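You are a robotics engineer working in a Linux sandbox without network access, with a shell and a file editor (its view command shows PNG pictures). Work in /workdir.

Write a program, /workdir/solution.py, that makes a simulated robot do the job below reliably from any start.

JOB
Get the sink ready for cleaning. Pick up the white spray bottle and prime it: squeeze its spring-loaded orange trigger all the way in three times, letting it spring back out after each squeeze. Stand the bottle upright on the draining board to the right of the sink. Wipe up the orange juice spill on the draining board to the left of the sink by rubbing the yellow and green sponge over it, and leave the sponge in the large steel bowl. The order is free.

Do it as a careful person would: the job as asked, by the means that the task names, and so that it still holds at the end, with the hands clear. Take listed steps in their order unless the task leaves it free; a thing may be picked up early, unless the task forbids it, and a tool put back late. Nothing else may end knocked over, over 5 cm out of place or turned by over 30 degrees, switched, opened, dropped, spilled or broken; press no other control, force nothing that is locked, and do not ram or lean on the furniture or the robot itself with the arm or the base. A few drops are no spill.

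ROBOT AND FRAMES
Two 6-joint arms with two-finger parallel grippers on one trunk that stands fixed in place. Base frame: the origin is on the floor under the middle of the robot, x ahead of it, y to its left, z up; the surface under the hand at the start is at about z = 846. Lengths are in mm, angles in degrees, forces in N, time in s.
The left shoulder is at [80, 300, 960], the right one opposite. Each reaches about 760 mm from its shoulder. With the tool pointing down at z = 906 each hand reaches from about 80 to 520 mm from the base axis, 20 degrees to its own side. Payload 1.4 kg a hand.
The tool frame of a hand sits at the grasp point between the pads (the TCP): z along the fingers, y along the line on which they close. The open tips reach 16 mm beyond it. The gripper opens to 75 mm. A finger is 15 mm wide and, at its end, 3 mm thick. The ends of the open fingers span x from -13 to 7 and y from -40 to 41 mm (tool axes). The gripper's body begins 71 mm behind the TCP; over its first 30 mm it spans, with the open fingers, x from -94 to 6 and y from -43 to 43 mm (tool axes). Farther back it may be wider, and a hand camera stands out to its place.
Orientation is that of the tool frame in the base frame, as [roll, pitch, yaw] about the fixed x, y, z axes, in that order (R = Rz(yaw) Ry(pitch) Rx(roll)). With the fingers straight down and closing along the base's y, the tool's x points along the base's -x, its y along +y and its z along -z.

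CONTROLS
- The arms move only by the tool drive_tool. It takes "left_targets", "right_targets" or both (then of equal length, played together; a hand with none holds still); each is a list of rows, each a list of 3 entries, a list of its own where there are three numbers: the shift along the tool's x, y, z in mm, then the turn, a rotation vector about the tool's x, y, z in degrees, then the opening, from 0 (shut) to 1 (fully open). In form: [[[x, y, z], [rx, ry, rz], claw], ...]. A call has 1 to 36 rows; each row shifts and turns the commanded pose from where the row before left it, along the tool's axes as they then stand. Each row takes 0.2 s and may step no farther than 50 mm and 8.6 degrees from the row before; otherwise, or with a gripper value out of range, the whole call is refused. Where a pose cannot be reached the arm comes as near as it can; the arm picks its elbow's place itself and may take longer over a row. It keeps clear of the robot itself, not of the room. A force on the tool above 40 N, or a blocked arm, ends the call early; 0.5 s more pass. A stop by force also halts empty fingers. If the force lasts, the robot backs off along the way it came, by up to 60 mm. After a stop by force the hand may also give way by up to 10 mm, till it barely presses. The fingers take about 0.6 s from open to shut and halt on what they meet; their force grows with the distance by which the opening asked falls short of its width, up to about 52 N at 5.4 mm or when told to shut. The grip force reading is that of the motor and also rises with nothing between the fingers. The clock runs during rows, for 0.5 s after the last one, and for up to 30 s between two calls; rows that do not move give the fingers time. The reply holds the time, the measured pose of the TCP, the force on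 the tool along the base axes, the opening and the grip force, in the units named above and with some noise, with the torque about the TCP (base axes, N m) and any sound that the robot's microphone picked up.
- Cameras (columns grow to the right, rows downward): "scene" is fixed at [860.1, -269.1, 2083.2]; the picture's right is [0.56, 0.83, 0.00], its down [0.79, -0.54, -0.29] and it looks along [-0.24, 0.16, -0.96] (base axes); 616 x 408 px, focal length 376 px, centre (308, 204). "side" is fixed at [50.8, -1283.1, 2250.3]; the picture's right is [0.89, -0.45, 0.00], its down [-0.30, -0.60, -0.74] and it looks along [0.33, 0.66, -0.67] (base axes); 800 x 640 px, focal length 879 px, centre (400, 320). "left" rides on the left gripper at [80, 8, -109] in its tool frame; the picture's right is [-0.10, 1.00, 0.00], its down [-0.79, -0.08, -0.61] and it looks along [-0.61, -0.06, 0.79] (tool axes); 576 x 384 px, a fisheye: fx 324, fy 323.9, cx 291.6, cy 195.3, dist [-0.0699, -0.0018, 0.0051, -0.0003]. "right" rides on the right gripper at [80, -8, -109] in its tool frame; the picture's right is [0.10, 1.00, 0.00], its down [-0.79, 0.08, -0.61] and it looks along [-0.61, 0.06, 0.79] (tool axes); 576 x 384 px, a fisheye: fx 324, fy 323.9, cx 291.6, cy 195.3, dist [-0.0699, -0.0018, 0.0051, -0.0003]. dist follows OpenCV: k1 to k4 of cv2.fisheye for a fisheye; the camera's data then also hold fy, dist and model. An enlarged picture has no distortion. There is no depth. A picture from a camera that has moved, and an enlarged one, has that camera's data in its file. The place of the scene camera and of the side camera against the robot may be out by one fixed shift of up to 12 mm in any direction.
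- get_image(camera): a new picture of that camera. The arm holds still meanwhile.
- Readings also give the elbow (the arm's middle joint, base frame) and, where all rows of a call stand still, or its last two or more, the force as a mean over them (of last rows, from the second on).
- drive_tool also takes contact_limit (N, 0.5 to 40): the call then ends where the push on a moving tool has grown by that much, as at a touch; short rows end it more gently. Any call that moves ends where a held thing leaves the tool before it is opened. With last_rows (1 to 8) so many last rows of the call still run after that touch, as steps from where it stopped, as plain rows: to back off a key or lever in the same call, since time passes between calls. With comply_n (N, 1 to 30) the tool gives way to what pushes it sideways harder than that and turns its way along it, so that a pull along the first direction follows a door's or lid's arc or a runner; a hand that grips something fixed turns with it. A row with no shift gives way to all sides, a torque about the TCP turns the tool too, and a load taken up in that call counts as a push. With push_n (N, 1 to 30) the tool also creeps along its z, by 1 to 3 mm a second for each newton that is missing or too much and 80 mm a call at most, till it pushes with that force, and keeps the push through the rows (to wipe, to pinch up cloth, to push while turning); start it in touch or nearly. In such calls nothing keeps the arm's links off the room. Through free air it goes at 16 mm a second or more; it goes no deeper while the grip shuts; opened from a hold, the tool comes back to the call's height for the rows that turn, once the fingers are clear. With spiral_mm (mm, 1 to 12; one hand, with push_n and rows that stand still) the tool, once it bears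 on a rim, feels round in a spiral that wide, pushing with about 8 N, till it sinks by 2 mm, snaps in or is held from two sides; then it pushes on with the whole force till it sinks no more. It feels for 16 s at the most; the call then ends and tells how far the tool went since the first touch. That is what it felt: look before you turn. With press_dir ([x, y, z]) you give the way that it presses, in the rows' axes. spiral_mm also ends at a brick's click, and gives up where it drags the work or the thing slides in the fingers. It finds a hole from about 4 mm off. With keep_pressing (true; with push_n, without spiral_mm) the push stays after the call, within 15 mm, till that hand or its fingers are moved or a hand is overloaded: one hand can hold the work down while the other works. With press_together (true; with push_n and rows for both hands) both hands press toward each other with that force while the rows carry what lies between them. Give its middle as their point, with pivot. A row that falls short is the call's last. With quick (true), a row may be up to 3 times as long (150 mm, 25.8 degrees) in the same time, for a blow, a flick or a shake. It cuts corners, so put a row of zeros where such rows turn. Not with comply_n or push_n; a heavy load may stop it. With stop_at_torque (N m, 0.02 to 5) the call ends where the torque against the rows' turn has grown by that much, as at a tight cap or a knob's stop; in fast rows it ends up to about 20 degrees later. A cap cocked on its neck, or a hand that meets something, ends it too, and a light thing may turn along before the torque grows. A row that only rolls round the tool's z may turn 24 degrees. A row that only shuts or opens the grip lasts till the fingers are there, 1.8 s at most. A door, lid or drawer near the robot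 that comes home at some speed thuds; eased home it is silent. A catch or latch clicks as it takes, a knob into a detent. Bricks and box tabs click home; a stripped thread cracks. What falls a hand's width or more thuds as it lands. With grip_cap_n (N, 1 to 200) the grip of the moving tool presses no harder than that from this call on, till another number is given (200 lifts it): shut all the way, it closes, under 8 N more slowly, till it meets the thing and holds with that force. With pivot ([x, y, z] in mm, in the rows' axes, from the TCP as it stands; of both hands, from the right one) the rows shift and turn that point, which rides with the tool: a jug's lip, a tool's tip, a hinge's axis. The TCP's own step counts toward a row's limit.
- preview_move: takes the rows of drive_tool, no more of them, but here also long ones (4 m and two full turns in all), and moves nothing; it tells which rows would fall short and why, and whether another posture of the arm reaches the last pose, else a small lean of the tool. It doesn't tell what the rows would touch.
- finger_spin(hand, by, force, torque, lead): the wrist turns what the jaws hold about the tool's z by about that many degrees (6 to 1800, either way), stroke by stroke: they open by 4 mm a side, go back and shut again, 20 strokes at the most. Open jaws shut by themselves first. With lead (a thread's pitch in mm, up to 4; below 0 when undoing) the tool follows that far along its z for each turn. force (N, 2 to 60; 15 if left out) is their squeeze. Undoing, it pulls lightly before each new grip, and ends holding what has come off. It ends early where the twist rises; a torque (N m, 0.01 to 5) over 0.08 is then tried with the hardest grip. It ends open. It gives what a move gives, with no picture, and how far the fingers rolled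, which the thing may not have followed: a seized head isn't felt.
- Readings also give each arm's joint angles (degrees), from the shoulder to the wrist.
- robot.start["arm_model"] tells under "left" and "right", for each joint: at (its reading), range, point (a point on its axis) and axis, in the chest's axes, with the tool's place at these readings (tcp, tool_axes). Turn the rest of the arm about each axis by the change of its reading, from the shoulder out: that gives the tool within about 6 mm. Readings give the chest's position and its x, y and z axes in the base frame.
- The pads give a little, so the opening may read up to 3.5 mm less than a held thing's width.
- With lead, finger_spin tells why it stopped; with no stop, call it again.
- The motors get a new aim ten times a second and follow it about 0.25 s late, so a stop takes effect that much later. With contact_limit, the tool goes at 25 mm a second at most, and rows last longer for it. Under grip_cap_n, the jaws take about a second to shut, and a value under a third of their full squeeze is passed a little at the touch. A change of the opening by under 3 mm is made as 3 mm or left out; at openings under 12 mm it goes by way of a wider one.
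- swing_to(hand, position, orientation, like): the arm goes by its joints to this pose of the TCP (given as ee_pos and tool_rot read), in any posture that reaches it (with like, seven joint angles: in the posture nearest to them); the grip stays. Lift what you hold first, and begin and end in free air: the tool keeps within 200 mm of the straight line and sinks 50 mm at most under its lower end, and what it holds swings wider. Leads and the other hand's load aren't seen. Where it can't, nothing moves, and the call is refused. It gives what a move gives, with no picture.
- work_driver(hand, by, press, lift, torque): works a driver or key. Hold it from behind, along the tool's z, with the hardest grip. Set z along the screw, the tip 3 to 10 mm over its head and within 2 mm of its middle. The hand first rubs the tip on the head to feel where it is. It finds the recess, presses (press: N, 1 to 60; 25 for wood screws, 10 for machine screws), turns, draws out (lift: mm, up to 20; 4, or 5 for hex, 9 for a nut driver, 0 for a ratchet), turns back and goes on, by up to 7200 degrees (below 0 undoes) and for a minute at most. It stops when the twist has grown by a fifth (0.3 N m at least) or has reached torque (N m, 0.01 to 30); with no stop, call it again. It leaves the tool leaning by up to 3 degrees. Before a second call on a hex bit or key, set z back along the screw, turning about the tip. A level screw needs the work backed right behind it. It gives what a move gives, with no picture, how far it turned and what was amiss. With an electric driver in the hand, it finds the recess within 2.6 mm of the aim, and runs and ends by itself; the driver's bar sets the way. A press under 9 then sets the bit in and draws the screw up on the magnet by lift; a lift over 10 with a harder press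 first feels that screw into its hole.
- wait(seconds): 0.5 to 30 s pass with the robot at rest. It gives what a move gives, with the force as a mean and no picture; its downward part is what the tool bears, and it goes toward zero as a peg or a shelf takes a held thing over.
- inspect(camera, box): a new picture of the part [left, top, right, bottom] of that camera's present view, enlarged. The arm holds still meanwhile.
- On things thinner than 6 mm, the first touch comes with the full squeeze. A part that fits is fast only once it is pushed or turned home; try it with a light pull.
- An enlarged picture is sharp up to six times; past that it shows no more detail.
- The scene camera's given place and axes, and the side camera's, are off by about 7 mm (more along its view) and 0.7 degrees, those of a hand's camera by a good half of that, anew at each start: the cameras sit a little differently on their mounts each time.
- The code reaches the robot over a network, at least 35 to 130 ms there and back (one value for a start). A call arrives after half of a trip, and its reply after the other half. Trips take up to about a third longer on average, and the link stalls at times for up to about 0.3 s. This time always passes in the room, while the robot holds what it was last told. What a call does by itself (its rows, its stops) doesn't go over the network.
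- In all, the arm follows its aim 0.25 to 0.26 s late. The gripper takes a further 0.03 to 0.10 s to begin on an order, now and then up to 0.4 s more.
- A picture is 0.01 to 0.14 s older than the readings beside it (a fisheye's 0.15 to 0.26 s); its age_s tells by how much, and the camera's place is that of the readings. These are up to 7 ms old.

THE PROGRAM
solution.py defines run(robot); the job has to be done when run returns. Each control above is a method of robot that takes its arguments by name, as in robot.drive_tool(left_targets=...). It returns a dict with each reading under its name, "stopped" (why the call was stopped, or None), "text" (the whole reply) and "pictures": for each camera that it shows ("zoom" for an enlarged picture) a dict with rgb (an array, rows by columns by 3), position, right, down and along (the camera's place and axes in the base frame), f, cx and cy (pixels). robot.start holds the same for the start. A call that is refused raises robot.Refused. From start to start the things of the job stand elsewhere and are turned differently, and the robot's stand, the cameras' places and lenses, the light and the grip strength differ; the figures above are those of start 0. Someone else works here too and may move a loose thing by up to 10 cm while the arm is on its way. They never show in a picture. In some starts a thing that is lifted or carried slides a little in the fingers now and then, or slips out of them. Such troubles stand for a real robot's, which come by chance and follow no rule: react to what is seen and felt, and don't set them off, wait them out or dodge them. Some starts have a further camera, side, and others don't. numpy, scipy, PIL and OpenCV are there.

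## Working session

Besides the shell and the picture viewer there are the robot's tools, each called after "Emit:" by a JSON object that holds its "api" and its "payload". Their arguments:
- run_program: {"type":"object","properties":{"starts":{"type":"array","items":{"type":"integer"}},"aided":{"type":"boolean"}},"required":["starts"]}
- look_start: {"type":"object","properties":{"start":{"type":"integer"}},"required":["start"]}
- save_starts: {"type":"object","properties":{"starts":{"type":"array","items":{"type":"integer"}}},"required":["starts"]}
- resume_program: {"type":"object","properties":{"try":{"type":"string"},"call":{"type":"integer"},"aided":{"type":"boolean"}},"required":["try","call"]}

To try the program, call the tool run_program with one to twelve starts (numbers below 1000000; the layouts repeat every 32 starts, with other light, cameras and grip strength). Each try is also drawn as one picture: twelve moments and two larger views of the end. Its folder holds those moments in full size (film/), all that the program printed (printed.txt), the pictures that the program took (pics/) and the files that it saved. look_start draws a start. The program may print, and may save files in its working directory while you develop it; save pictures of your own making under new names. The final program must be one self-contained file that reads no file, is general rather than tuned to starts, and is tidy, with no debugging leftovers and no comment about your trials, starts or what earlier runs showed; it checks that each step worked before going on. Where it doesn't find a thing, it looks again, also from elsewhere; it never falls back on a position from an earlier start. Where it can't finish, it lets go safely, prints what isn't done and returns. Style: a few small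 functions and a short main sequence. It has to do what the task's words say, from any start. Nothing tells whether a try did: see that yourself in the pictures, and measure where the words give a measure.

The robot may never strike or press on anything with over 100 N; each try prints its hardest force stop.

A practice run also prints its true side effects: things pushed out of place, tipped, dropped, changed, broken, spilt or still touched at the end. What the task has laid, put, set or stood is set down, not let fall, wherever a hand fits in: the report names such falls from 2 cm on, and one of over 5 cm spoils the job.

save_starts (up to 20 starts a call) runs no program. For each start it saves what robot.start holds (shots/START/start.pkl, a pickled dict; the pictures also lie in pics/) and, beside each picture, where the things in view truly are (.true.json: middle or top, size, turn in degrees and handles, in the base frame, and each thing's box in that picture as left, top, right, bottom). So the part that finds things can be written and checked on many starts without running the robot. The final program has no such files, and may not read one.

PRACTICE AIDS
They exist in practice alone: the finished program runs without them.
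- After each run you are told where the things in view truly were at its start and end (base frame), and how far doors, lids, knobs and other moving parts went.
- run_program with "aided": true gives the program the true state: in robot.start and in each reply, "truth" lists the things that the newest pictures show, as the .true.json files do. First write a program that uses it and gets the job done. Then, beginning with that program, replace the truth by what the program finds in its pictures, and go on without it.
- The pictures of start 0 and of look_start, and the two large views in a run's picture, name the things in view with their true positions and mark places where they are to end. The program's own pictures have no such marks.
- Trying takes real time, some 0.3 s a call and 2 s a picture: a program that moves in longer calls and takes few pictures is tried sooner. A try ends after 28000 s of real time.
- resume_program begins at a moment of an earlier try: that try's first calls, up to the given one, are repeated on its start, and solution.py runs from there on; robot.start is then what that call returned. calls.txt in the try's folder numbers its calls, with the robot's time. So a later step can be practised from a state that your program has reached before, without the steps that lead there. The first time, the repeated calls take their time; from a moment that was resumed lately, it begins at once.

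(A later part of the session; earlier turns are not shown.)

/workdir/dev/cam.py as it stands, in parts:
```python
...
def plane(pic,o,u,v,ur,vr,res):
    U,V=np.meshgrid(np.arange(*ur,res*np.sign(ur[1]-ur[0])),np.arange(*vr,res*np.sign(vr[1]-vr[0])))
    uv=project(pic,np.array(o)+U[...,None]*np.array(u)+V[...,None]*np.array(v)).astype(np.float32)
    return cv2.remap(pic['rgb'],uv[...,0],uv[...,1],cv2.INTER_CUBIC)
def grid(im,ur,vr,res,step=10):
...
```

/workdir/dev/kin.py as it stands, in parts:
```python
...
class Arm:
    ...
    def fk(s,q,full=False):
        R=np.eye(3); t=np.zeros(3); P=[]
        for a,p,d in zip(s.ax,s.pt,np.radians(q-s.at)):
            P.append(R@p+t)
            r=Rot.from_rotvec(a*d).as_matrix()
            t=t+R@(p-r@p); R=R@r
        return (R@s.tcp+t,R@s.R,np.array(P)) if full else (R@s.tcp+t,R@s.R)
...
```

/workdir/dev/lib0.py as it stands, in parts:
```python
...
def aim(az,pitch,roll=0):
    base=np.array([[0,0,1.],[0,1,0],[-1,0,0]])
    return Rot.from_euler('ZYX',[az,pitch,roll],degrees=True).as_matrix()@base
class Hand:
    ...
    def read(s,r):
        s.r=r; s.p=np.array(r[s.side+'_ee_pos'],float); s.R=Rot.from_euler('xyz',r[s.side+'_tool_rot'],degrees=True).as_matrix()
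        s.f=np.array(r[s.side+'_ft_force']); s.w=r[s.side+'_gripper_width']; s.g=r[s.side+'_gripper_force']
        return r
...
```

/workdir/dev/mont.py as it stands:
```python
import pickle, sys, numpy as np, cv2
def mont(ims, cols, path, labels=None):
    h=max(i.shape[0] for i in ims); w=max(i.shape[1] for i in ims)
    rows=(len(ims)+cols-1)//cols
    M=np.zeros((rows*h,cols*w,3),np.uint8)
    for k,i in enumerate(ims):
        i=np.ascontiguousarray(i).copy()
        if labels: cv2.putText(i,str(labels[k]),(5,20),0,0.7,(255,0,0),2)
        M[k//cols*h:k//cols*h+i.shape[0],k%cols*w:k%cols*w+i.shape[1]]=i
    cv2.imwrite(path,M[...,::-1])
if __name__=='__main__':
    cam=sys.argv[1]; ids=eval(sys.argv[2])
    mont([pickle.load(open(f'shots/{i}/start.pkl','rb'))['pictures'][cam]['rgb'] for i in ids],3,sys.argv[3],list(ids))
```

Emit:
{"api": "run_program", "payload": {"starts": [0]}}

```text
start 0: the program ran to its end; ended at 24 s after 23 calls; force stops 0; side effects: sponge was laid on the spill, not wiped over it; picture: runs/004_start0/film.png
truly, at the start (base frame, mm): spray bottle middle [551.0, 31.0, 832.0], turned 82.0 degrees; spray bottle trigger middle [545.0, -6.0, 922.0], turned to -0.0 degrees (shut 0.0, open 20.0); right draining board top [655.0, -385.0, 846.0], turned -90.0 degrees; sponge middle [442.0, 448.0, 864.0]; large steel bowl middle [725.0, 421.0, 919.0], turned -90.0 degrees; black cupboard door middle [371.0, 281.0, 473.0], turned to 0.0 degrees (shut 0.0, open 92.0); white cupboard door middle [371.0, -261.0, 473.0], turned to 0.0 degrees (shut 0.0, open 110.0); stop cock middle [253.0, 602.0, 1160.0], turned to 90.0 degrees (shut 0.0, open 90.0)
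truly, at the end (base frame, mm): spray bottle middle [551.0, 31.0, 832.0], turned 82.0 degrees; spray bottle trigger middle [545.0, -6.0, 922.0], turned to -0.0 degrees (shut 0.0, open 20.0); right draining board top [655.0, -385.0, 846.0], turned -90.0 degrees; sponge middle [442.0, 448.0, 864.0]; large steel bowl middle [725.0, 421.0, 919.0], turned -90.0 degrees; stop cock middle [253.0, 602.0, 1160.0], turned to 90.0 degrees (shut 0.0, open 90.0)
truly, parts that move: spray bottle trigger turns from 0 (shut) to 20 (open) degrees: -0 at the start, -0 to -0 on the way, -0 at the end; black cupboard door turns from 0 (shut) to 92 (open) degrees: 0 at the start, 0 to 0 on the way, 0 at the end; white cupboard door turns from 0 (shut) to 110 (open) degrees: 0 at the start, 0 to 0 on the way, 0 at the end; stop cock turns from 0 (shut) to 90 (open) degrees: 90 at the start, 90 to 90 on the way, 90 at the end; tap lever turns from 0 (shut) to 90 (open) degrees: 0 at the start, 0 to 0 on the way, 0 at the end
left t 1.3 at [330.5 302.9 914.2] err [ 3.1  0.3 -1.8] ang [ 0.  -0.   0.1] f [ 4.6 -0.2  0.5] q [ -0.5  10.8   0.  107.7  61.2  90.2  -0.3]
left t 2.9 at [ 327.3  300.  1021.9] err [-2.7  0.   1.9] ang [ 0.2  0.4 -0.1] f [ 3.9 -0.4  3.7] q [  0.1 -18.1   0.  112.4  56.1  90.2   0. ]
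left t 5.4 at [ 536.6  102.  1119.4] err [-3.4  2.  -0.6] ang [0.4 0.6 0.1] f [-6.4  2.6 -1.5] q [ 19.7   2.7   0.  116.4 -28.4  90.2  37.4]
left t 6.2 at [ 539.    98.8 1122. ] err [-1.  -1.2  2. ] ang [-0.  -0.4 -0.1] f [-6.7  3.1 -1.9] q [ 19.9   3.3   0.  116.1 -29.8  90.4  37.5]
left grip 1 75.0 0.1 f [-4.1  2.3 -1.1] [ 538.9   98.8 1122.1]
left grip 0.37 28.0 0.0 f [-3.4  1.6 -0.8] [ 539.4   98.4 1124.3]
left grip 1 75.0 0.0 f [-3.6  1.5 -1.6] [ 539.5   98.3 1124.1]
left t 12.3 at [ 542.9  101.  1125.5] err [2.9 1.  5.5] ang [-0.7 -0.6 -0.1] f [-1.4  2.   2.6] q [ 29.3   5.4   0.  115.4 -31.6  99.7 -52. ]
left t 13.1 at [ 539.7   99.7 1119.2] err [-0.3 -0.3 -0.8] ang [-0.  -0.1  0.3] f [ 1.  -0.1  1.2] q [ 29.9   5.3   0.  116.2 -31.6 100.7 -52.4]
left grip 1 75.0 0.0 f [0.3 0.  2.4] [ 539.7   99.7 1119.1]
left grip 0.37 27.8 0.0 f [-0.2  0.6  1.7] [ 539.5   99.7 1118.2]
left grip 1 75.0 0.2 f [-1.3  0.2  1. ] [ 539.7   99.9 1118.1]
left t 19.6 at [ 329.1  299.9 1014.9] err [-0.9 -0.1 -5.1] ang [ 0.8  0.6 -0.1] f [-3.2 -0.6 -4. ] q [  0.7 -17.8   0.  113.7  54.7  91.    0.2]
right t 20.6 at [ 376.4 -300.4  942.3] err [-1.7  0.7 -2.2] ang [ 0.1  0.8 -0. ] f [-1.  -0.4 -2.4] q [-0.3 20.4  0.  89.2 71.  89.5 -0.3]
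right t 23.6 at [ 452.8 -153.8 1003.9] err [ 2.8 -3.8  3.9] ang [-0.1 -0.6 -0.6] f [1.6 0.6 0.7] q [  8.7   4.    0.  107.5  25.9  50.8 -35.2]
```

```bash
cd /workdir; cat > dev/t.py <<'E'
import pickle,sys; sys.path.insert(0,'dev')
from cam import *; from mont import mont
from scipy.spatial.transform import Rotation as Rot
L=pickle.load(open('runs/004_start0/log.pkl','rb'))
ims=[]
for i in range(4):
    t,r=L[i]; pic=r['pictures']['zoom']; p=np.array(r['left_ee_pos']); R=Rot.from_euler('xyz',r['left_tool_rot'],degrees=True).as_matrix()
    ur,vr=(-240,50),(-120,120)
    im=plane(pic,p,R[:,2],R[:,0] if i<2 else R[:,1],ur,vr,.4)
    im=((im/255.)**.55*255).astype(np.uint8)
    ims.append(grid(im,ur,vr,.4,20))
mont(ims,2,'dev/m.png')
E
python3 dev/t.py
```

```text
Traceback (most recent call last):
  File "/workdir/dev/t.py", line 7, in <module>
    t,r=L[i]; pic=r['pictures']['zoom']; p=np.array(r['left_ee_pos']); R=Rot.from_euler('xyz',r['left_tool_rot'],degrees=True).as_matrix()
                                                    ~^^^^^^^^^^^^^^^
KeyError: 'left_ee_pos'
```

View /workdir/dev/m.png

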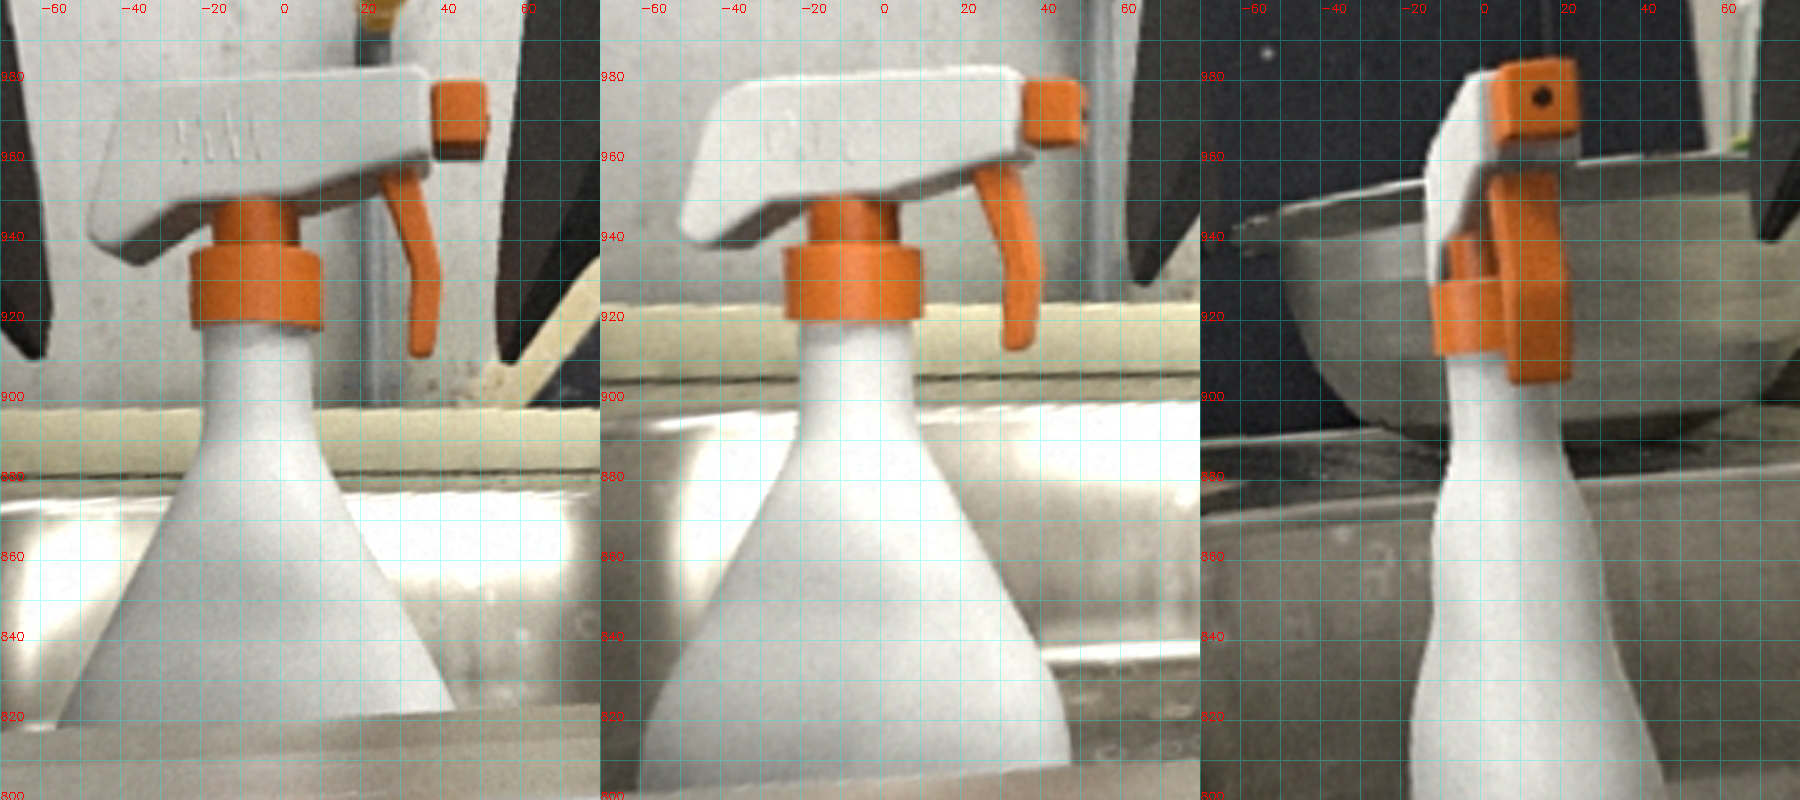

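```bash
cd /workdir; cat > dev/t.py <<'E'
import pickle,sys; sys.path.insert(0,'dev')
from cam import *; from mont import mont
L=pickle.load(open('runs/004_start0/log.pkl','rb'))
print([list(r) for t,r in L[4:6]])
side=pickle.load(open('shots/0/start.pkl','rb'))['pictures']['side']
p=np.array([540,100,1120.])
d=p-side['position']; d/=np.linalg.norm(d)
z=np.cross(d,[0,0,1]); z/=np.linalg.norm(z)
ims=[]
for i in (0,2,3):
    t,r=L[i]; pic=r['pictures']['zoom']
    ur,vr=(-230,40),(-120,120)
    im=plane(pic,p,z,np.cross(d,z),ur,vr,.5)
    im=((im/255.)**.55*255).astype(np.uint8)
    ims.append(grid(im,ur,vr,.5,20))
for i in (4,6,7): 
    im=list(L[i][1]['pictures'].values())[0]['rgb']; ims.append(cv2.resize(im,None,fx=540/im.shape[1],fy=540/im.shape[1]))
mont(ims,3,'dev/m.png')
E
python3 dev/t.py && echo ok
```

```text
[['stopped', 'text', '3.56 times; it has an f, cx and cy of its own', 'pictures'], ['stopped', 'text', 'taken', 'pictures']]
ok
```

View /workdir/dev/m.png

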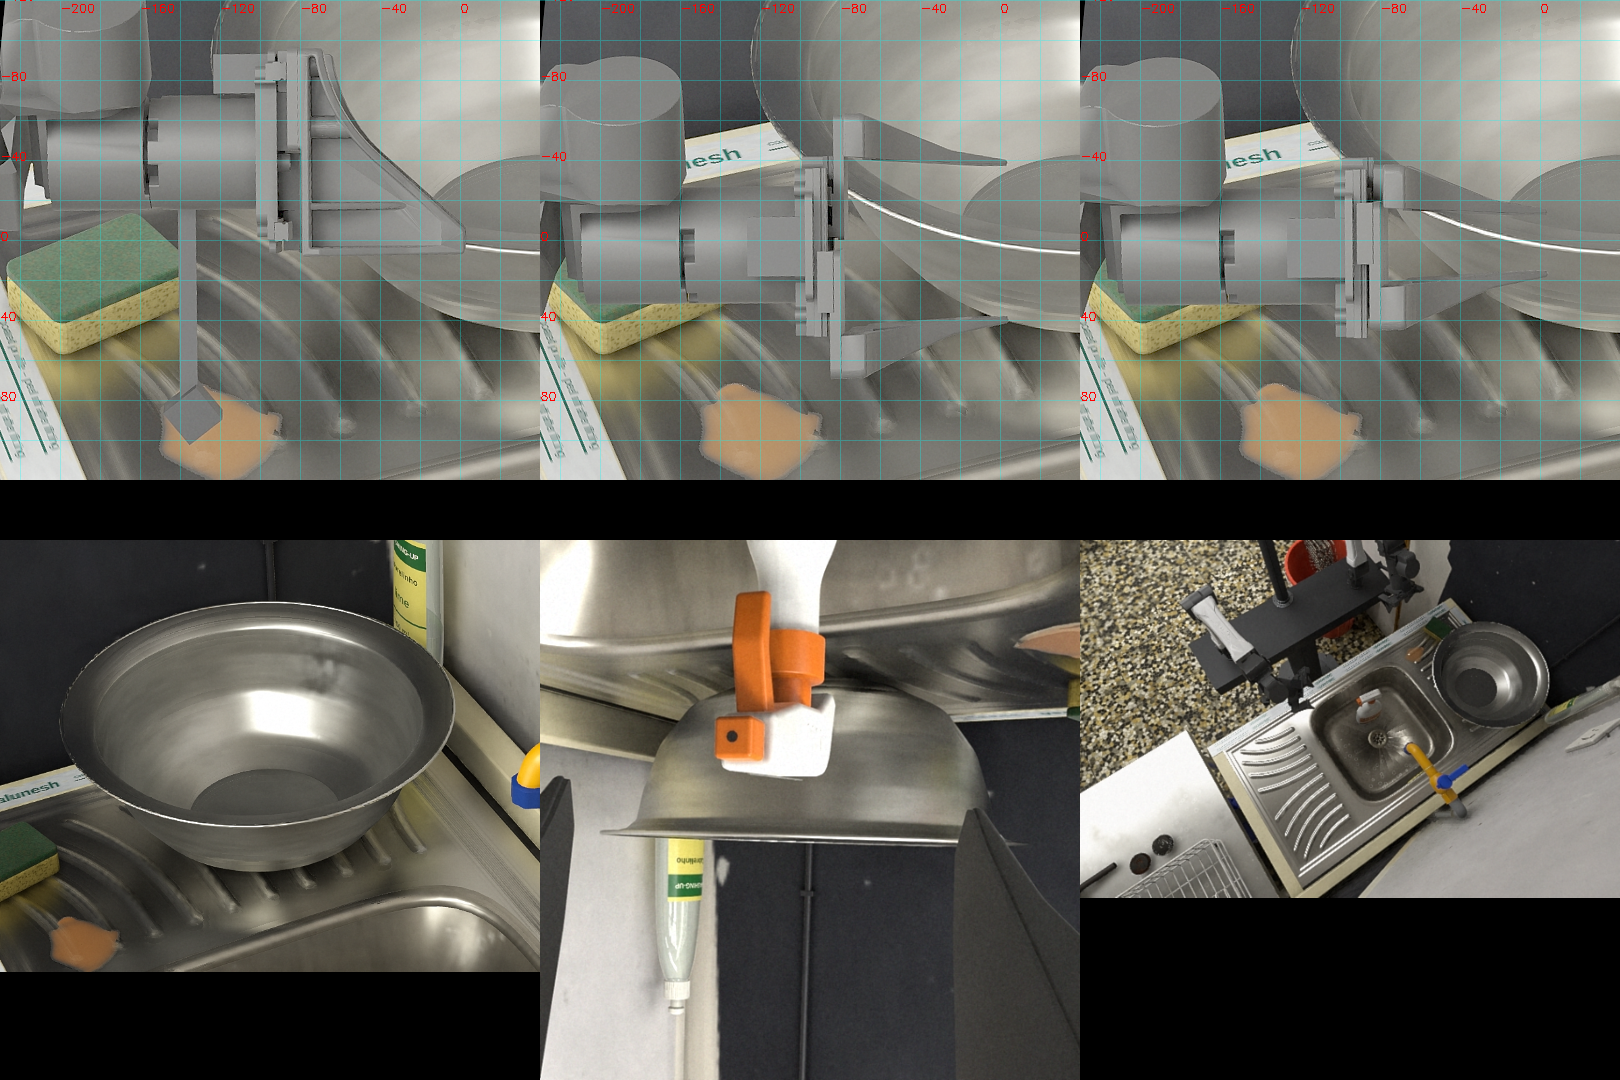

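```bash
cd /workdir; cat > dev/data.py <<'E'
import pickle, json, glob, numpy as np
def start(i):
    s=pickle.load(open(f'/workdir/shots/{i}/start.pkl','rb')); T={}
    for f in glob.glob(f'/workdir/shots/{i}/pics/*.true.json'):
        for t in json.load(open(f))['things']: T[t['name']]=t
    return s,T
E
cat > dev/t.py <<'E'
import pickle,sys; sys.path.insert(0,'dev')
from cam import *; from mont import mont; from data import start
acc=[]
ur,vr=(700,-700),(400,-350)
for i in range(31):
    s,T=start(i); pic=s['pictures']['scene']
    if pic['along'][2]>-.8: continue
    b=np.array(T['right draining board']['top'])+[0,385,2]
    acc.append(plane(pic,b,[0,1,0],[1,0,0],ur,vr,1.))
    if i==9: one=acc[-1]
print(len(acc))
a=grid(np.median(acc,0).astype(np.uint8),ur,vr,1.,50)
L=pickle.load(open('runs/004_start0/log.pkl','rb'))
pic=L[6][1]['pictures']['zoom']; d=np.array([725,421,0])-pic['position']; d[2]=0; d/=np.linalg.norm(d)
ur2,vr2=(-280,280),(1040,820)
b=grid(plane(pic,[725,421,0],[-d[1],d[0],0],[0,0,1],ur2,vr2,.8),ur2,vr2,.8,20)
pic=L[7][1]['pictures']['scene']
c=grid(plane(pic,[725,421,852],[0,1,0],[1,0,0],ur2,(110,-110),.8),ur2,(110,-110),.8,20)
cv2.imwrite('dev/m.png',np.vstack([a,np.hstack([b,c])])[...,::-1])
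E
python3 dev/t.py && echo ok
```

```text
19
ok
```

View /workdir/dev/m.png

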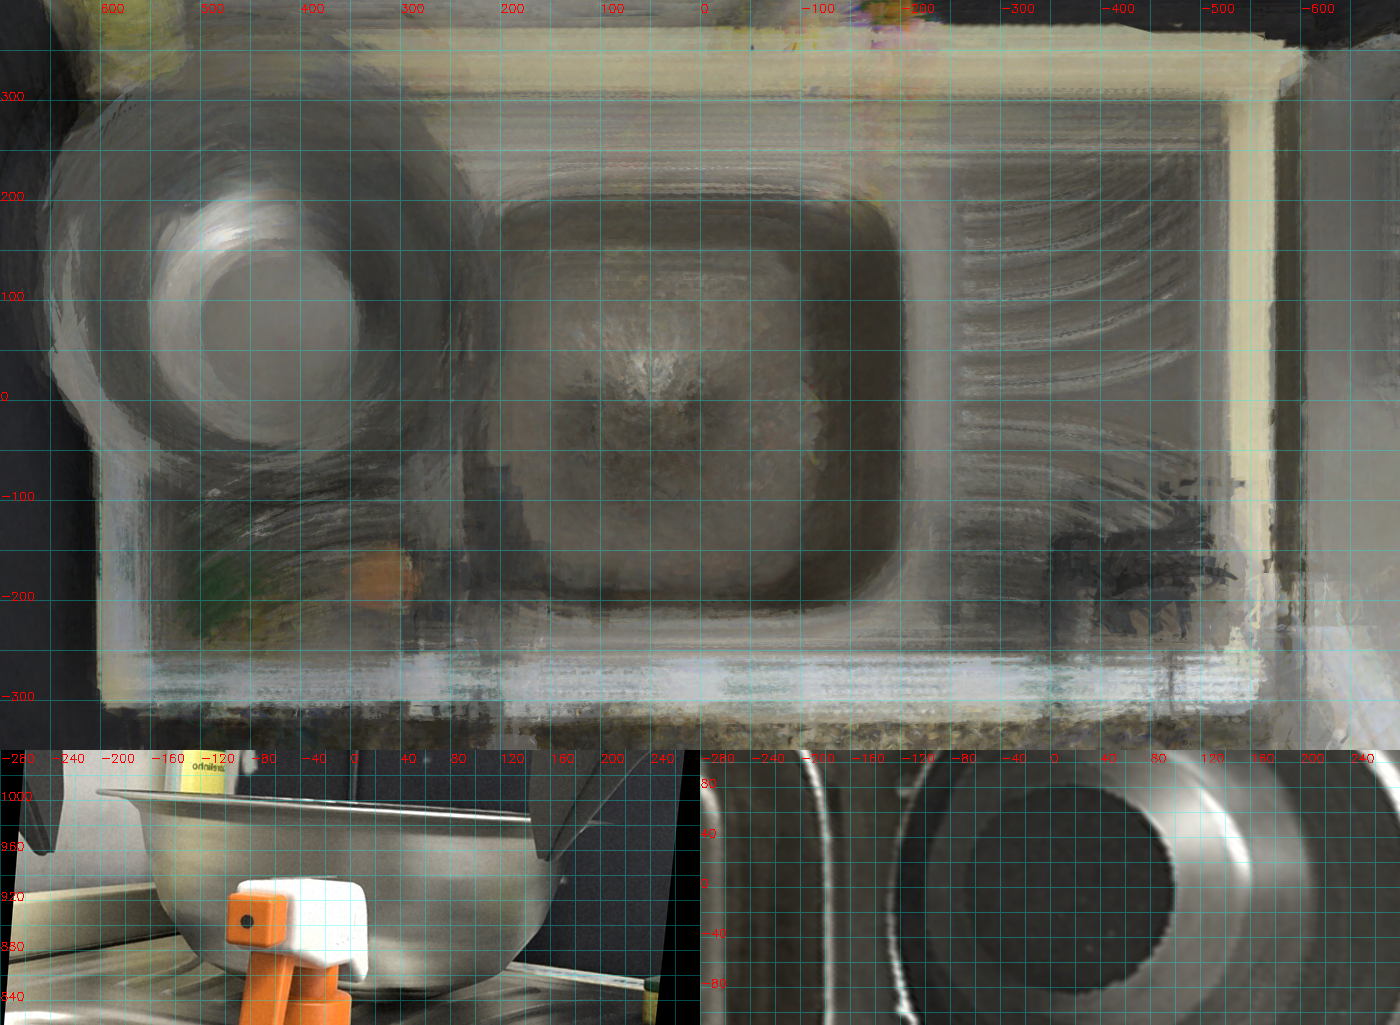

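```bash
cd /workdir; cat > dev/ik2.py <<'E'
import numpy as np, sys
sys.path.insert(0,'/workdir/dev')
from kin import Arm, aim, Rot
def joints(side,p,R):
    "p (...,3), R (...,3,3) -> q (...,6), margin"
    s=1 if side=='left' else -1
    x,z=R[...,0],R[...,2]
    w=p-43.6*x-166.5*z-[60,300*s,960]
    az=np.arctan2(w[...,1],w[...,0])
    out=np.stack([np.cos(az),np.sin(az),0*az],-1); n=np.stack([-np.sin(az),np.cos(az),0*az],-1)
    a,b,c=(z*out).sum(-1),-z[...,2],(z*n).sum(-1)
    link=np.arctan2(b,a); yaw=np.arcsin(np.clip(c,-1,1))
    a5=np.sin(link)[...,None]*-out-np.cos(link)[...,None]*np.array([0,0,1.])
    roll=np.arctan2(-(a5*R[...,1]).sum(-1),(a5*x).sum(-1))
    r=np.hypot(w[...,0],w[...,1])-20-74*np.cos(link); h=w[...,2]+74*np.sin(link)
    d=np.hypot(r,h); U,F=264.,252.3
    up=np.arctan2(h,r)+np.arccos(np.clip((U*U+d*d-F*F)/(2*U*d),-1,1))
    bend=np.pi-np.arccos(np.clip((U*U+F*F-d*d)/(2*U*F),-1,1))
    fore=up-bend
    q=np.degrees(np.stack([-s*az,np.pi/2-up,bend+np.radians(13.8),link+fore-np.radians(13.8),np.pi/2-s*yaw,-s*roll],-1))
    return q,U+F-d
if __name__=='__main__':
    np.set_printoptions(precision=1,suppress=True,linewidth=150)
    for side in('left','right'):
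        A=Arm(side)
        for q in ([10,30,80,40,70,30],[-30,60,40,-20,130,-70]):
            p,R=A.fk(np.array(q,float)); print(q,*joints(side,p,R))
E
python3 dev/ik2.py
```

```text
[10, 30, 80, 40, 70, 30] [ 10.   30.   80.1  39.9 110.   30. ] 84.01264710816446
[-30, 60, 40, -20, 130, -70] [-30.   59.9  40.3 -20.2  50.  -70. ] 13.703547342477748
[10, 30, 80, 40, 70, 30] [ 10.   30.   80.1  39.9 110.   30. ] 84.0041070595264
[-30, 60, 40, -20, 130, -70] [-30.   59.9  40.3 -20.2  50.  -70. ] 13.71489535876276
```

```bash
cd /workdir; sed -i 's/np.pi\/2-s\*yaw/np.pi\/2+s*yaw/' dev/ik2.py; cat > dev/t.py <<'E'
import sys; sys.path.insert(0,'dev')
from ik2 import *
from scipy.optimize import differential_evolution
from scipy.spatial import cKDTree
np.set_printoptions(precision=1,suppress=True,linewidth=150)
prof=np.array([[0,851],[83,851],[105,861],[122,876],[146,906],[161,940],[171,980],[180,987],[203,992]],float)
t=np.linspace(0,8,600); P=np.c_[np.interp(t,range(9),prof[:,0]),np.interp(t,range(9),prof[:,1])]; tree=cKDTree(P)
def dist(X,c):
    r=np.hypot(X[...,0]-c[0],X[...,1]-c[1]); d=tree.query(np.stack([r,X[...,2]],-1))[0]
    below=(r<203)&(X[...,2]<np.interp(r,prof[:,0],prof[:,1]))
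    return np.where(below,-d,d)
H=[]
for s in(-1,1):
    H+=[[7,40*s,16,0],[-5,40*s,16,0],[7,60*s,-55,0],[-94,60*s,-55,0],[7,60*s,-70,0],[-94,60*s,-70,0],[-94,43*s,-90,0],[7,43*s,-90,0],[-44,55*s,-35,0]]
H+=[[-44,0,z,30] for z in(-100,-130,-160,-190,-220,-250)]+[[-90,0,-170,32],[87,8,-120,17],[60,8,-122,6],[30,8,-122,6]]
H=np.array(H,float)
for c in ([725,521],[725,421],[675,371]):
  for tg in (50,65,80):
   for off in (0,20):
    Rg=aim(0,tg); C=np.array([[a*45+off,b*30,k*13-10] for a in(-1,1) for b in(-1,1) for k in(-1,1)])@Rg; mid=C.mean(0)
    def f(v,show=False):
        v=np.atleast_2d(v.T)
        p=v[:,:3]; R=Rot.from_euler('ZYX',v[:,3:],degrees=True).as_matrix()@aim(0,0)
        q,m=joints('left',p,R)
        X=p[:,None]+np.einsum('nij,kj->nki',R,H[:,:3]); dh=(dist(X,c)-H[:,3])[:,[2,3,4,5,6,7,8,11,12,13,14,15,16,17]+list(range(18,len(H)))].min(1)
        ds=dist(p[:,None]+np.einsum('nij,kj->nki',R,C),c).min(1)
        M=p+R@mid; r=np.hypot(*(M[:,:2]-c).T)
        if show: print(c,tg,off,'pose',v[0],'fall',M[0,2]-864,'r',r,'clear',dh,ds,'q',q[0],m)
        return M[:,2]+5*(np.maximum(0,18-dh)+np.maximum(0,-ds)+np.maximum(0,6-m)+np.maximum(0,np.abs(q[:,3])-83)+np.maximum(0,np.abs(q[:,5])-112)+np.maximum(0,r-70))
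    r=differential_evolution(f,[(c[0]-100,c[0]+100),(c[1]-100,c[1]+100),(850,980),(-50,90),(20,90),(-130,130)],vectorized=True,updating='deferred',popsize=30,maxiter=250,tol=0,seed=1,polish=False)
    f(r.x,True)
E
time python3 dev/t.py
```

```text
[725, 521] 50 0 pose [735.8 548.8 895.5  40.9  32.8 -65.8] fall 25.086541330214573 r [32.4] clear [18.] [3.1] q [-19.3  72.1  31.3  21.3 108.   77.9] [6.]
[725, 521] 50 20 pose [737.9 504.  894.   -3.3  36.1  61.8] fall 21.31563409528451 r [40.8] clear [18.] [0.] q [-17.3  70.8  31.3  25.8  73.5 -74.3] [6.]
[725, 521] 65 0 pose [742.8 514.7 890.1  -0.7  35.2  68.2] fall 19.631922407239585 r [24.5] clear [18.] [0.4] q [-17.6  72.   31.3  23.3  75.1 -79. ] [6.]
[725, 521] 65 20 pose [742.6 515.1 890.2  -0.7  35.3  68.5] fall 20.206617788204653 r [39.6] clear [18.] [0.9] q [-17.6  72.   31.3  23.4  75.2 -79.3] [6.]
[725, 521] 80 0 pose [732.9 520.6 893.4   1.9  38.5  73.6] fall 22.90748400898883 r [15.3] clear [18.] [0.1] q [-17.6  70.9  31.3  27.4  77.8 -83.5] [6.]
[725, 521] 80 20 pose [736.3 518.6 891.9   1.4  37.4  71.6] fall 24.35213324048175 r [32.] clear [18.] [0.2] q [-17.5  71.3  31.3  25.9  77.3 -81.5] [6.]
[725, 421] 50 0 pose [733.9 458.1 888.7  37.1  38.6 -51.2] fall 16.739056847841653 r [38.2] clear [18.] [0.] q [-11.7  69.8  31.3  30.3 109.6  67.7] [6.]
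[725, 421] 50 20 pose [738.  405.3 892.4 -11.4  41.   53.5] fall 18.975171814254622 r [40.2] clear [18.] [0.] q [ -9.3  68.8  31.3  32.8  74.5 -67.4] [6.]
[725, 421] 65 0 pose [724.9 440.5 887.8  33.8  44.6 -62.6] fall 16.043379139293847 r [20.2] clear [18.] [0.2] q [-11.6  68.6  31.3  36.8 105.6  78.6] [6.]
[725, 421] 65 20 pose [719.7 405.6 887.2 -12.6  47.2  59.8] fall 15.140354666784447 r [32.] clear [18.] [0.1] q [ -9.2  67.7  31.4  40.1  75.4 -76.1] [6.1]
[725, 421] 80 0 pose [715.6 429.  887.6  -4.8  50.6  77.6] fall 15.803988332855056 r [9.8] clear [18.] [0.4] q [ -9.7  67.8  31.3  42.4  80.9 -88.9] [6.]
[725, 421] 80 20 pose [728.6 419.  888.   26.6  47.9 -78.7] fall 16.511344124188554 r [19.9] clear [18.] [0.3] q [-11.2  68.6  31.3  39.  100.3  90.3] [6.]
[675, 371] 50 0 pose [702.6 351.8 880.7 -12.4  48.   21.5] fall 6.980581913016408 r [33.5] clear [18.] [0.] q [ -5.5  67.   31.3  41.1  78.2 -34.9] [6.]
[675, 371] 50 20 pose [691.3 361.8 887.9 -10.8  51.2  30.5] fall 12.76061191835106 r [38.] clear [18.] [0.] q [ -5.6  65.6  31.3  45.5  79.8 -43.5] [6.]
[675, 371] 65 0 pose [648.3 341.8 880.9 -30.1  61.2  31.9] fall 7.212674240205956 r [37.1] clear [18.] [0.1] q [ -4.9  64.1  31.3  60.4  74.  -63.5] [6.]
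[675, 371] 65 20 pose [661.7 353.7 882.2 -21.1  59.4  37.9] fall 8.722728628149184 r [31.8] clear [18.] [0.1] q [ -5.1  64.5  31.4  56.2  77.  -60.8] [6.1]
[675, 371] 80 0 pose [634.5 374.4 881.9 -18.7  70.   61.1] fall 8.410512777485337 r [37.8] clear [18.] [0.1] q [ -5.4  63.7  31.3  66.6  82.  -83.9] [6.]
[675, 371] 80 20 pose [632.5 375.8 881.8 -19.2  70.3  60.5] fall 8.23077425908923 r [38.3] clear [18.] [0.2] q [ -5.6  63.6  31.3  67.1  81.9 -84. ] [6.]
real	1m29.122s
user	1m29.140s
sys	0m0.168s
```

```bash
cd /workdir; mkdir -p src; cat > src/a_head.py <<'E'
"""Prime the spray bottle, stand it on the right draining board, wipe up the spill, sponge into the bowl.

Lengths are in mm and angles in degrees. The arms' readings are a few degrees off, so every
grasp is steered by what the hand's own camera sees of the thing.
"""
import itertools

import cv2
import numpy as np
from scipy import ndimage
from scipy.optimize import minimize
from scipy.spatial.transform import Rotation

UP = np.array([0.0, 0.0, 1.0])


class Trouble(Exception):
    """A step cannot be done."""


# ---------------------------------------------------------------- geometry

def turn(yaw, pitch=0.0, roll=0.0):
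    return Rotation.from_euler("ZYX", [yaw, pitch, roll], degrees=True).as_matrix()


def aim(yaw, pitch, roll=0.0):
    """Tool axes with the fingers pointing toward yaw and down by pitch."""
    return turn(yaw, pitch + 90) @ turn(-roll) if False else turn(yaw, pitch, roll) @ turn(0, 90)


def toward(yaw):
    return turn(yaw)[:, 0]


def bearing(v):
    return np.degrees(np.arctan2(v[1], v[0]))


def wrap(angle):
    return (angle + 180) % 360 - 180


def unit(v):
    return v / np.linalg.norm(v, axis=-1, keepdims=True)


def prism(outline, half):
    return np.array([[x, side * half, z] for x, z in outline for side in (-1, 1)], float)


def drum(*rings, count=20):
    t = np.linspace(0, 2 * np.pi, count, endpoint=False)
    return np.vstack([np.c_[a * np.cos(t), b * np.sin(t), z + 0 * t] for z, a, b in rings])


# ---------------------------------------------------------------- shapes of the things

# The bottle as convex parts: origin in the collar, x toward the nozzle.
BOTTLE = [
    ("white", drum((-100, 48, 24), (-42, 15, 14))),
    ("white", drum((-42, 14, 14), (-9.5, 14, 14))),
    ("orange", drum((-9.5, 16.5, 16.5), (9.5, 16.5, 16.5))),
    ("orange", drum((9.5, 11, 11), (21, 11, 11))),
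    ("white", prism([(-41, 21), (-36, 46), (-30, 49), (40, 51), (43, 48), (43, 30), (8, 21)], 12)),
    ("white", prism([(-44, 11), (-34, 8), (-20, 21), (-41, 21)], 11)),
    ("orange", prism([(43, 33), (43, 49), (57, 49), (57, 33)], 8)),
    ("orange", prism([(31, 27), (40, 29), (46.5, 4), (39.5, 3)], 7)),
    ("orange", prism([(39.5, 3), (46.5, 4), (45, -17), (39, -17)], 7)),
]
E
sed -i 's/    return turn(yaw, pitch + 90) @ turn(-roll) if False else /    return /' src/a_head.py
cat > src/b_cam.py <<'E'


# ---------------------------------------------------------------- pictures

def project(pic, points):
    d = points - pic["position"]
    x, y, z = d @ pic["right"], d @ pic["down"], d @ pic["along"]
    if pic.get("model") == "fisheye":
        r = np.hypot(x, y) + 1e-9
        t = np.arctan2(r, z)
        scale = t * np.polyval([*pic["dist"][::-1], 1], t * t) / r
    else:
        scale = 1 / np.maximum(z, 1.0)
    return np.stack([pic["cx"] + pic["f"] * x * scale, pic["cy"] + pic.get("fy", pic["f"]) * y * scale], -1)


def sample(pic, points, image=None):
    """What the picture shows at a grid of points in the room."""
    uv = project(pic, points).astype(np.float32)
    return cv2.remap(pic["rgb"] if image is None else image, uv[..., 0], uv[..., 1], cv2.INTER_LINEAR)


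def close_up(pic, point, half=100, scale=1.5):
    """An upright, undistorted cut-out round a point, with scale pixels to the mm there."""
    along = unit(point - pic["position"])
    right = unit(np.cross(along, UP))
    down = np.cross(along, right)
    steps = np.arange(-half * scale, half * scale + 1) / scale
    grid = point + steps[None, :, None] * right + steps[:, None, None] * down
    return dict(rgb=sample(pic, grid), seen=sample(pic, grid, pic["seen"]), position=pic["position"],
                right=right, down=down, along=along, cx=half * scale, cy=half * scale,
                f=scale * np.linalg.norm(point - pic["position"]), scale=scale)


def ramp(value, low, high):
    return np.clip((value - low) / (high - low), 0, 1)


def hsv(rgb):
    hue, sat, val = cv2.split(cv2.cvtColor(rgb.astype(np.float32) / 255, cv2.COLOR_RGB2HSV))
    return wrap(hue), sat, val


def bottle_colours(rgb):
    """For each colour of the bottle, how much a pixel speaks for it (+) or against it (-)."""
    hue, sat, val = hsv(rgb)
    orange = ramp(sat, 0.35, 0.7) * ramp(abs(hue - 20), 18, 12) * ramp(val, 0.12, 0.22)
    white = ramp(sat, 0.3, 0.15) * ramp(val, 0.3, 0.6)
    return {"orange": 2 * orange - 1, "white": 0.3 * (white - 0.8)}


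def draw(view, parts, position, axes):
    """A picture of a shape: each pixel holds 1 + the number of the part that it shows."""
    eye = (view["position"] - position) @ axes
    canvas = np.zeros(view["rgb"].shape[:2], np.uint8)
    gaps = [np.linalg.norm(np.clip(eye, corners.min(0), corners.max(0)) - eye) for _, corners in parts]
    for k in np.argsort(gaps)[::-1]:
        outline = project(view, position + parts[k][1] @ axes.T)
        cv2.fillConvexPoly(canvas, cv2.convexHull(np.int32(outline * 16)), int(k) + 1, shift=4)
    return canvas
E
cat > dev/t.py <<'E'
import pickle,sys,time; sys.path.insert(0,'dev')
exec(open('src/a_head.py').read()+open('src/b_cam.py').read())
from mont import mont
np.set_printoptions(precision=1,suppress=True,linewidth=150)
L=pickle.load(open('runs/003_start0/log.pkl','rb'))
def fit(view,parts,maps,p,yaw,n=600):
    B=np.array([view['right'],view['down'],3*view['along']])
    def pose(v): return p+v[:3]@B, Rotation.from_rotvec([v[4],v[5],0],degrees=True).as_matrix()@turn(yaw+2*v[3])
    def cost(v):
        c=draw(view,parts,*pose(v))
        lut=lambda name: np.array([0]+[n==name for n,_ in parts]+[0]*(255-len(parts)),np.uint8)
        s=sum(cv2.sumElems(cv2.copyTo(m,cv2.LUT(c,lut(k))))[0] for k,m in maps.items())
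        return -s/view['scale']**2+0.3*(v[4]**2+v[5]**2)
    v=np.zeros(6)
    for st in (8,3,1.5):
        r=minimize(cost,v,method='Nelder-Mead',options=dict(initial_simplex=np.vstack([v,v+st*np.eye(6)]),maxfev=n//3,xatol=.1,fatol=.5)); v=r.x
    return pose(v),-r.fun,v
ims=[]
for t,r in L[:8]:
    pic=list(r['pictures'].values())[0]; pic['seen']=np.ones(pic['rgb'].shape[:2],np.float32)
    p=np.array([551,31,917.]); view=close_up(pic,p,80,2.5)
    maps=bottle_colours(view['rgb']); t0=time.time()
    # centroid init
    o=maps['orange']>0; c=draw(view,BOTTLE,p,turn(-98)); m=np.isin(c,[3,4,7,8,9])
    d=(np.array(ndimage.center_of_mass(o))-ndimage.center_of_mass(m))/2.5
    (P,A),s,v=fit(view,BOTTLE,maps,p+d[1]*view['right']+d[0]*view['down'],-98,900)
    print(t,P-p,'yaw',bearing(A[:,0]),'tilt',v[4:],s,o.sum()/2.5**2,time.time()-t0)
    c=draw(view,BOTTLE,P,A); im=view['rgb'].copy(); im[cv2.morphologyEx(c,cv2.MORPH_GRADIENT,np.ones((2,2)))>0]=[0,0,255]; ims.append(im)
mont(ims,4,'dev/m.png')
E
python3 dev/t.py && echo ok
```

```text
L0 [10.6 -0.8 -4.1] yaw -95.78221677136035 tilt [-0.1  0. ] 1306.0960318527004 1399.2 0.6682345867156982
R0 [20.2 16.4 -8.6] yaw -94.86776561815941 tilt [-2.9  0.6] 1852.107743411259 1948.32 0.869060754776001
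R35 [21.5 25.8  5.5] yaw -91.77133000572908 tilt [-2.5 -0.1] 1841.8609167611978 1811.04 0.7382180690765381
R10 [ 7.5  8.1 14. ] yaw -90.29658931338435 tilt [-1.  -5.8] 1597.6952851679262 1524.48 0.7039594650268555
R0 [ 7.7  5.8 14.2] yaw -94.83763286542205 tilt [ -0.5 -12.4] 1436.1785114444135 1370.4 0.8641061782836914
R45 [11.1 15.9 16.3] yaw -94.26426301015819 tilt [ 1.3 -5.6] 1613.677328307453 1858.56 0.801149845123291
R70 [7.4 7.5 6.4] yaw -100.06717200212537 tilt [ 0.6 -2.9] 1464.1337190992851 1718.24 0.6908111572265625
R30 [17.9 16.8 -2.5] yaw -94.71459858664306 tilt [-0.3  0.6] 1923.2203479977086 1835.36 0.6311500072479248
ok
```

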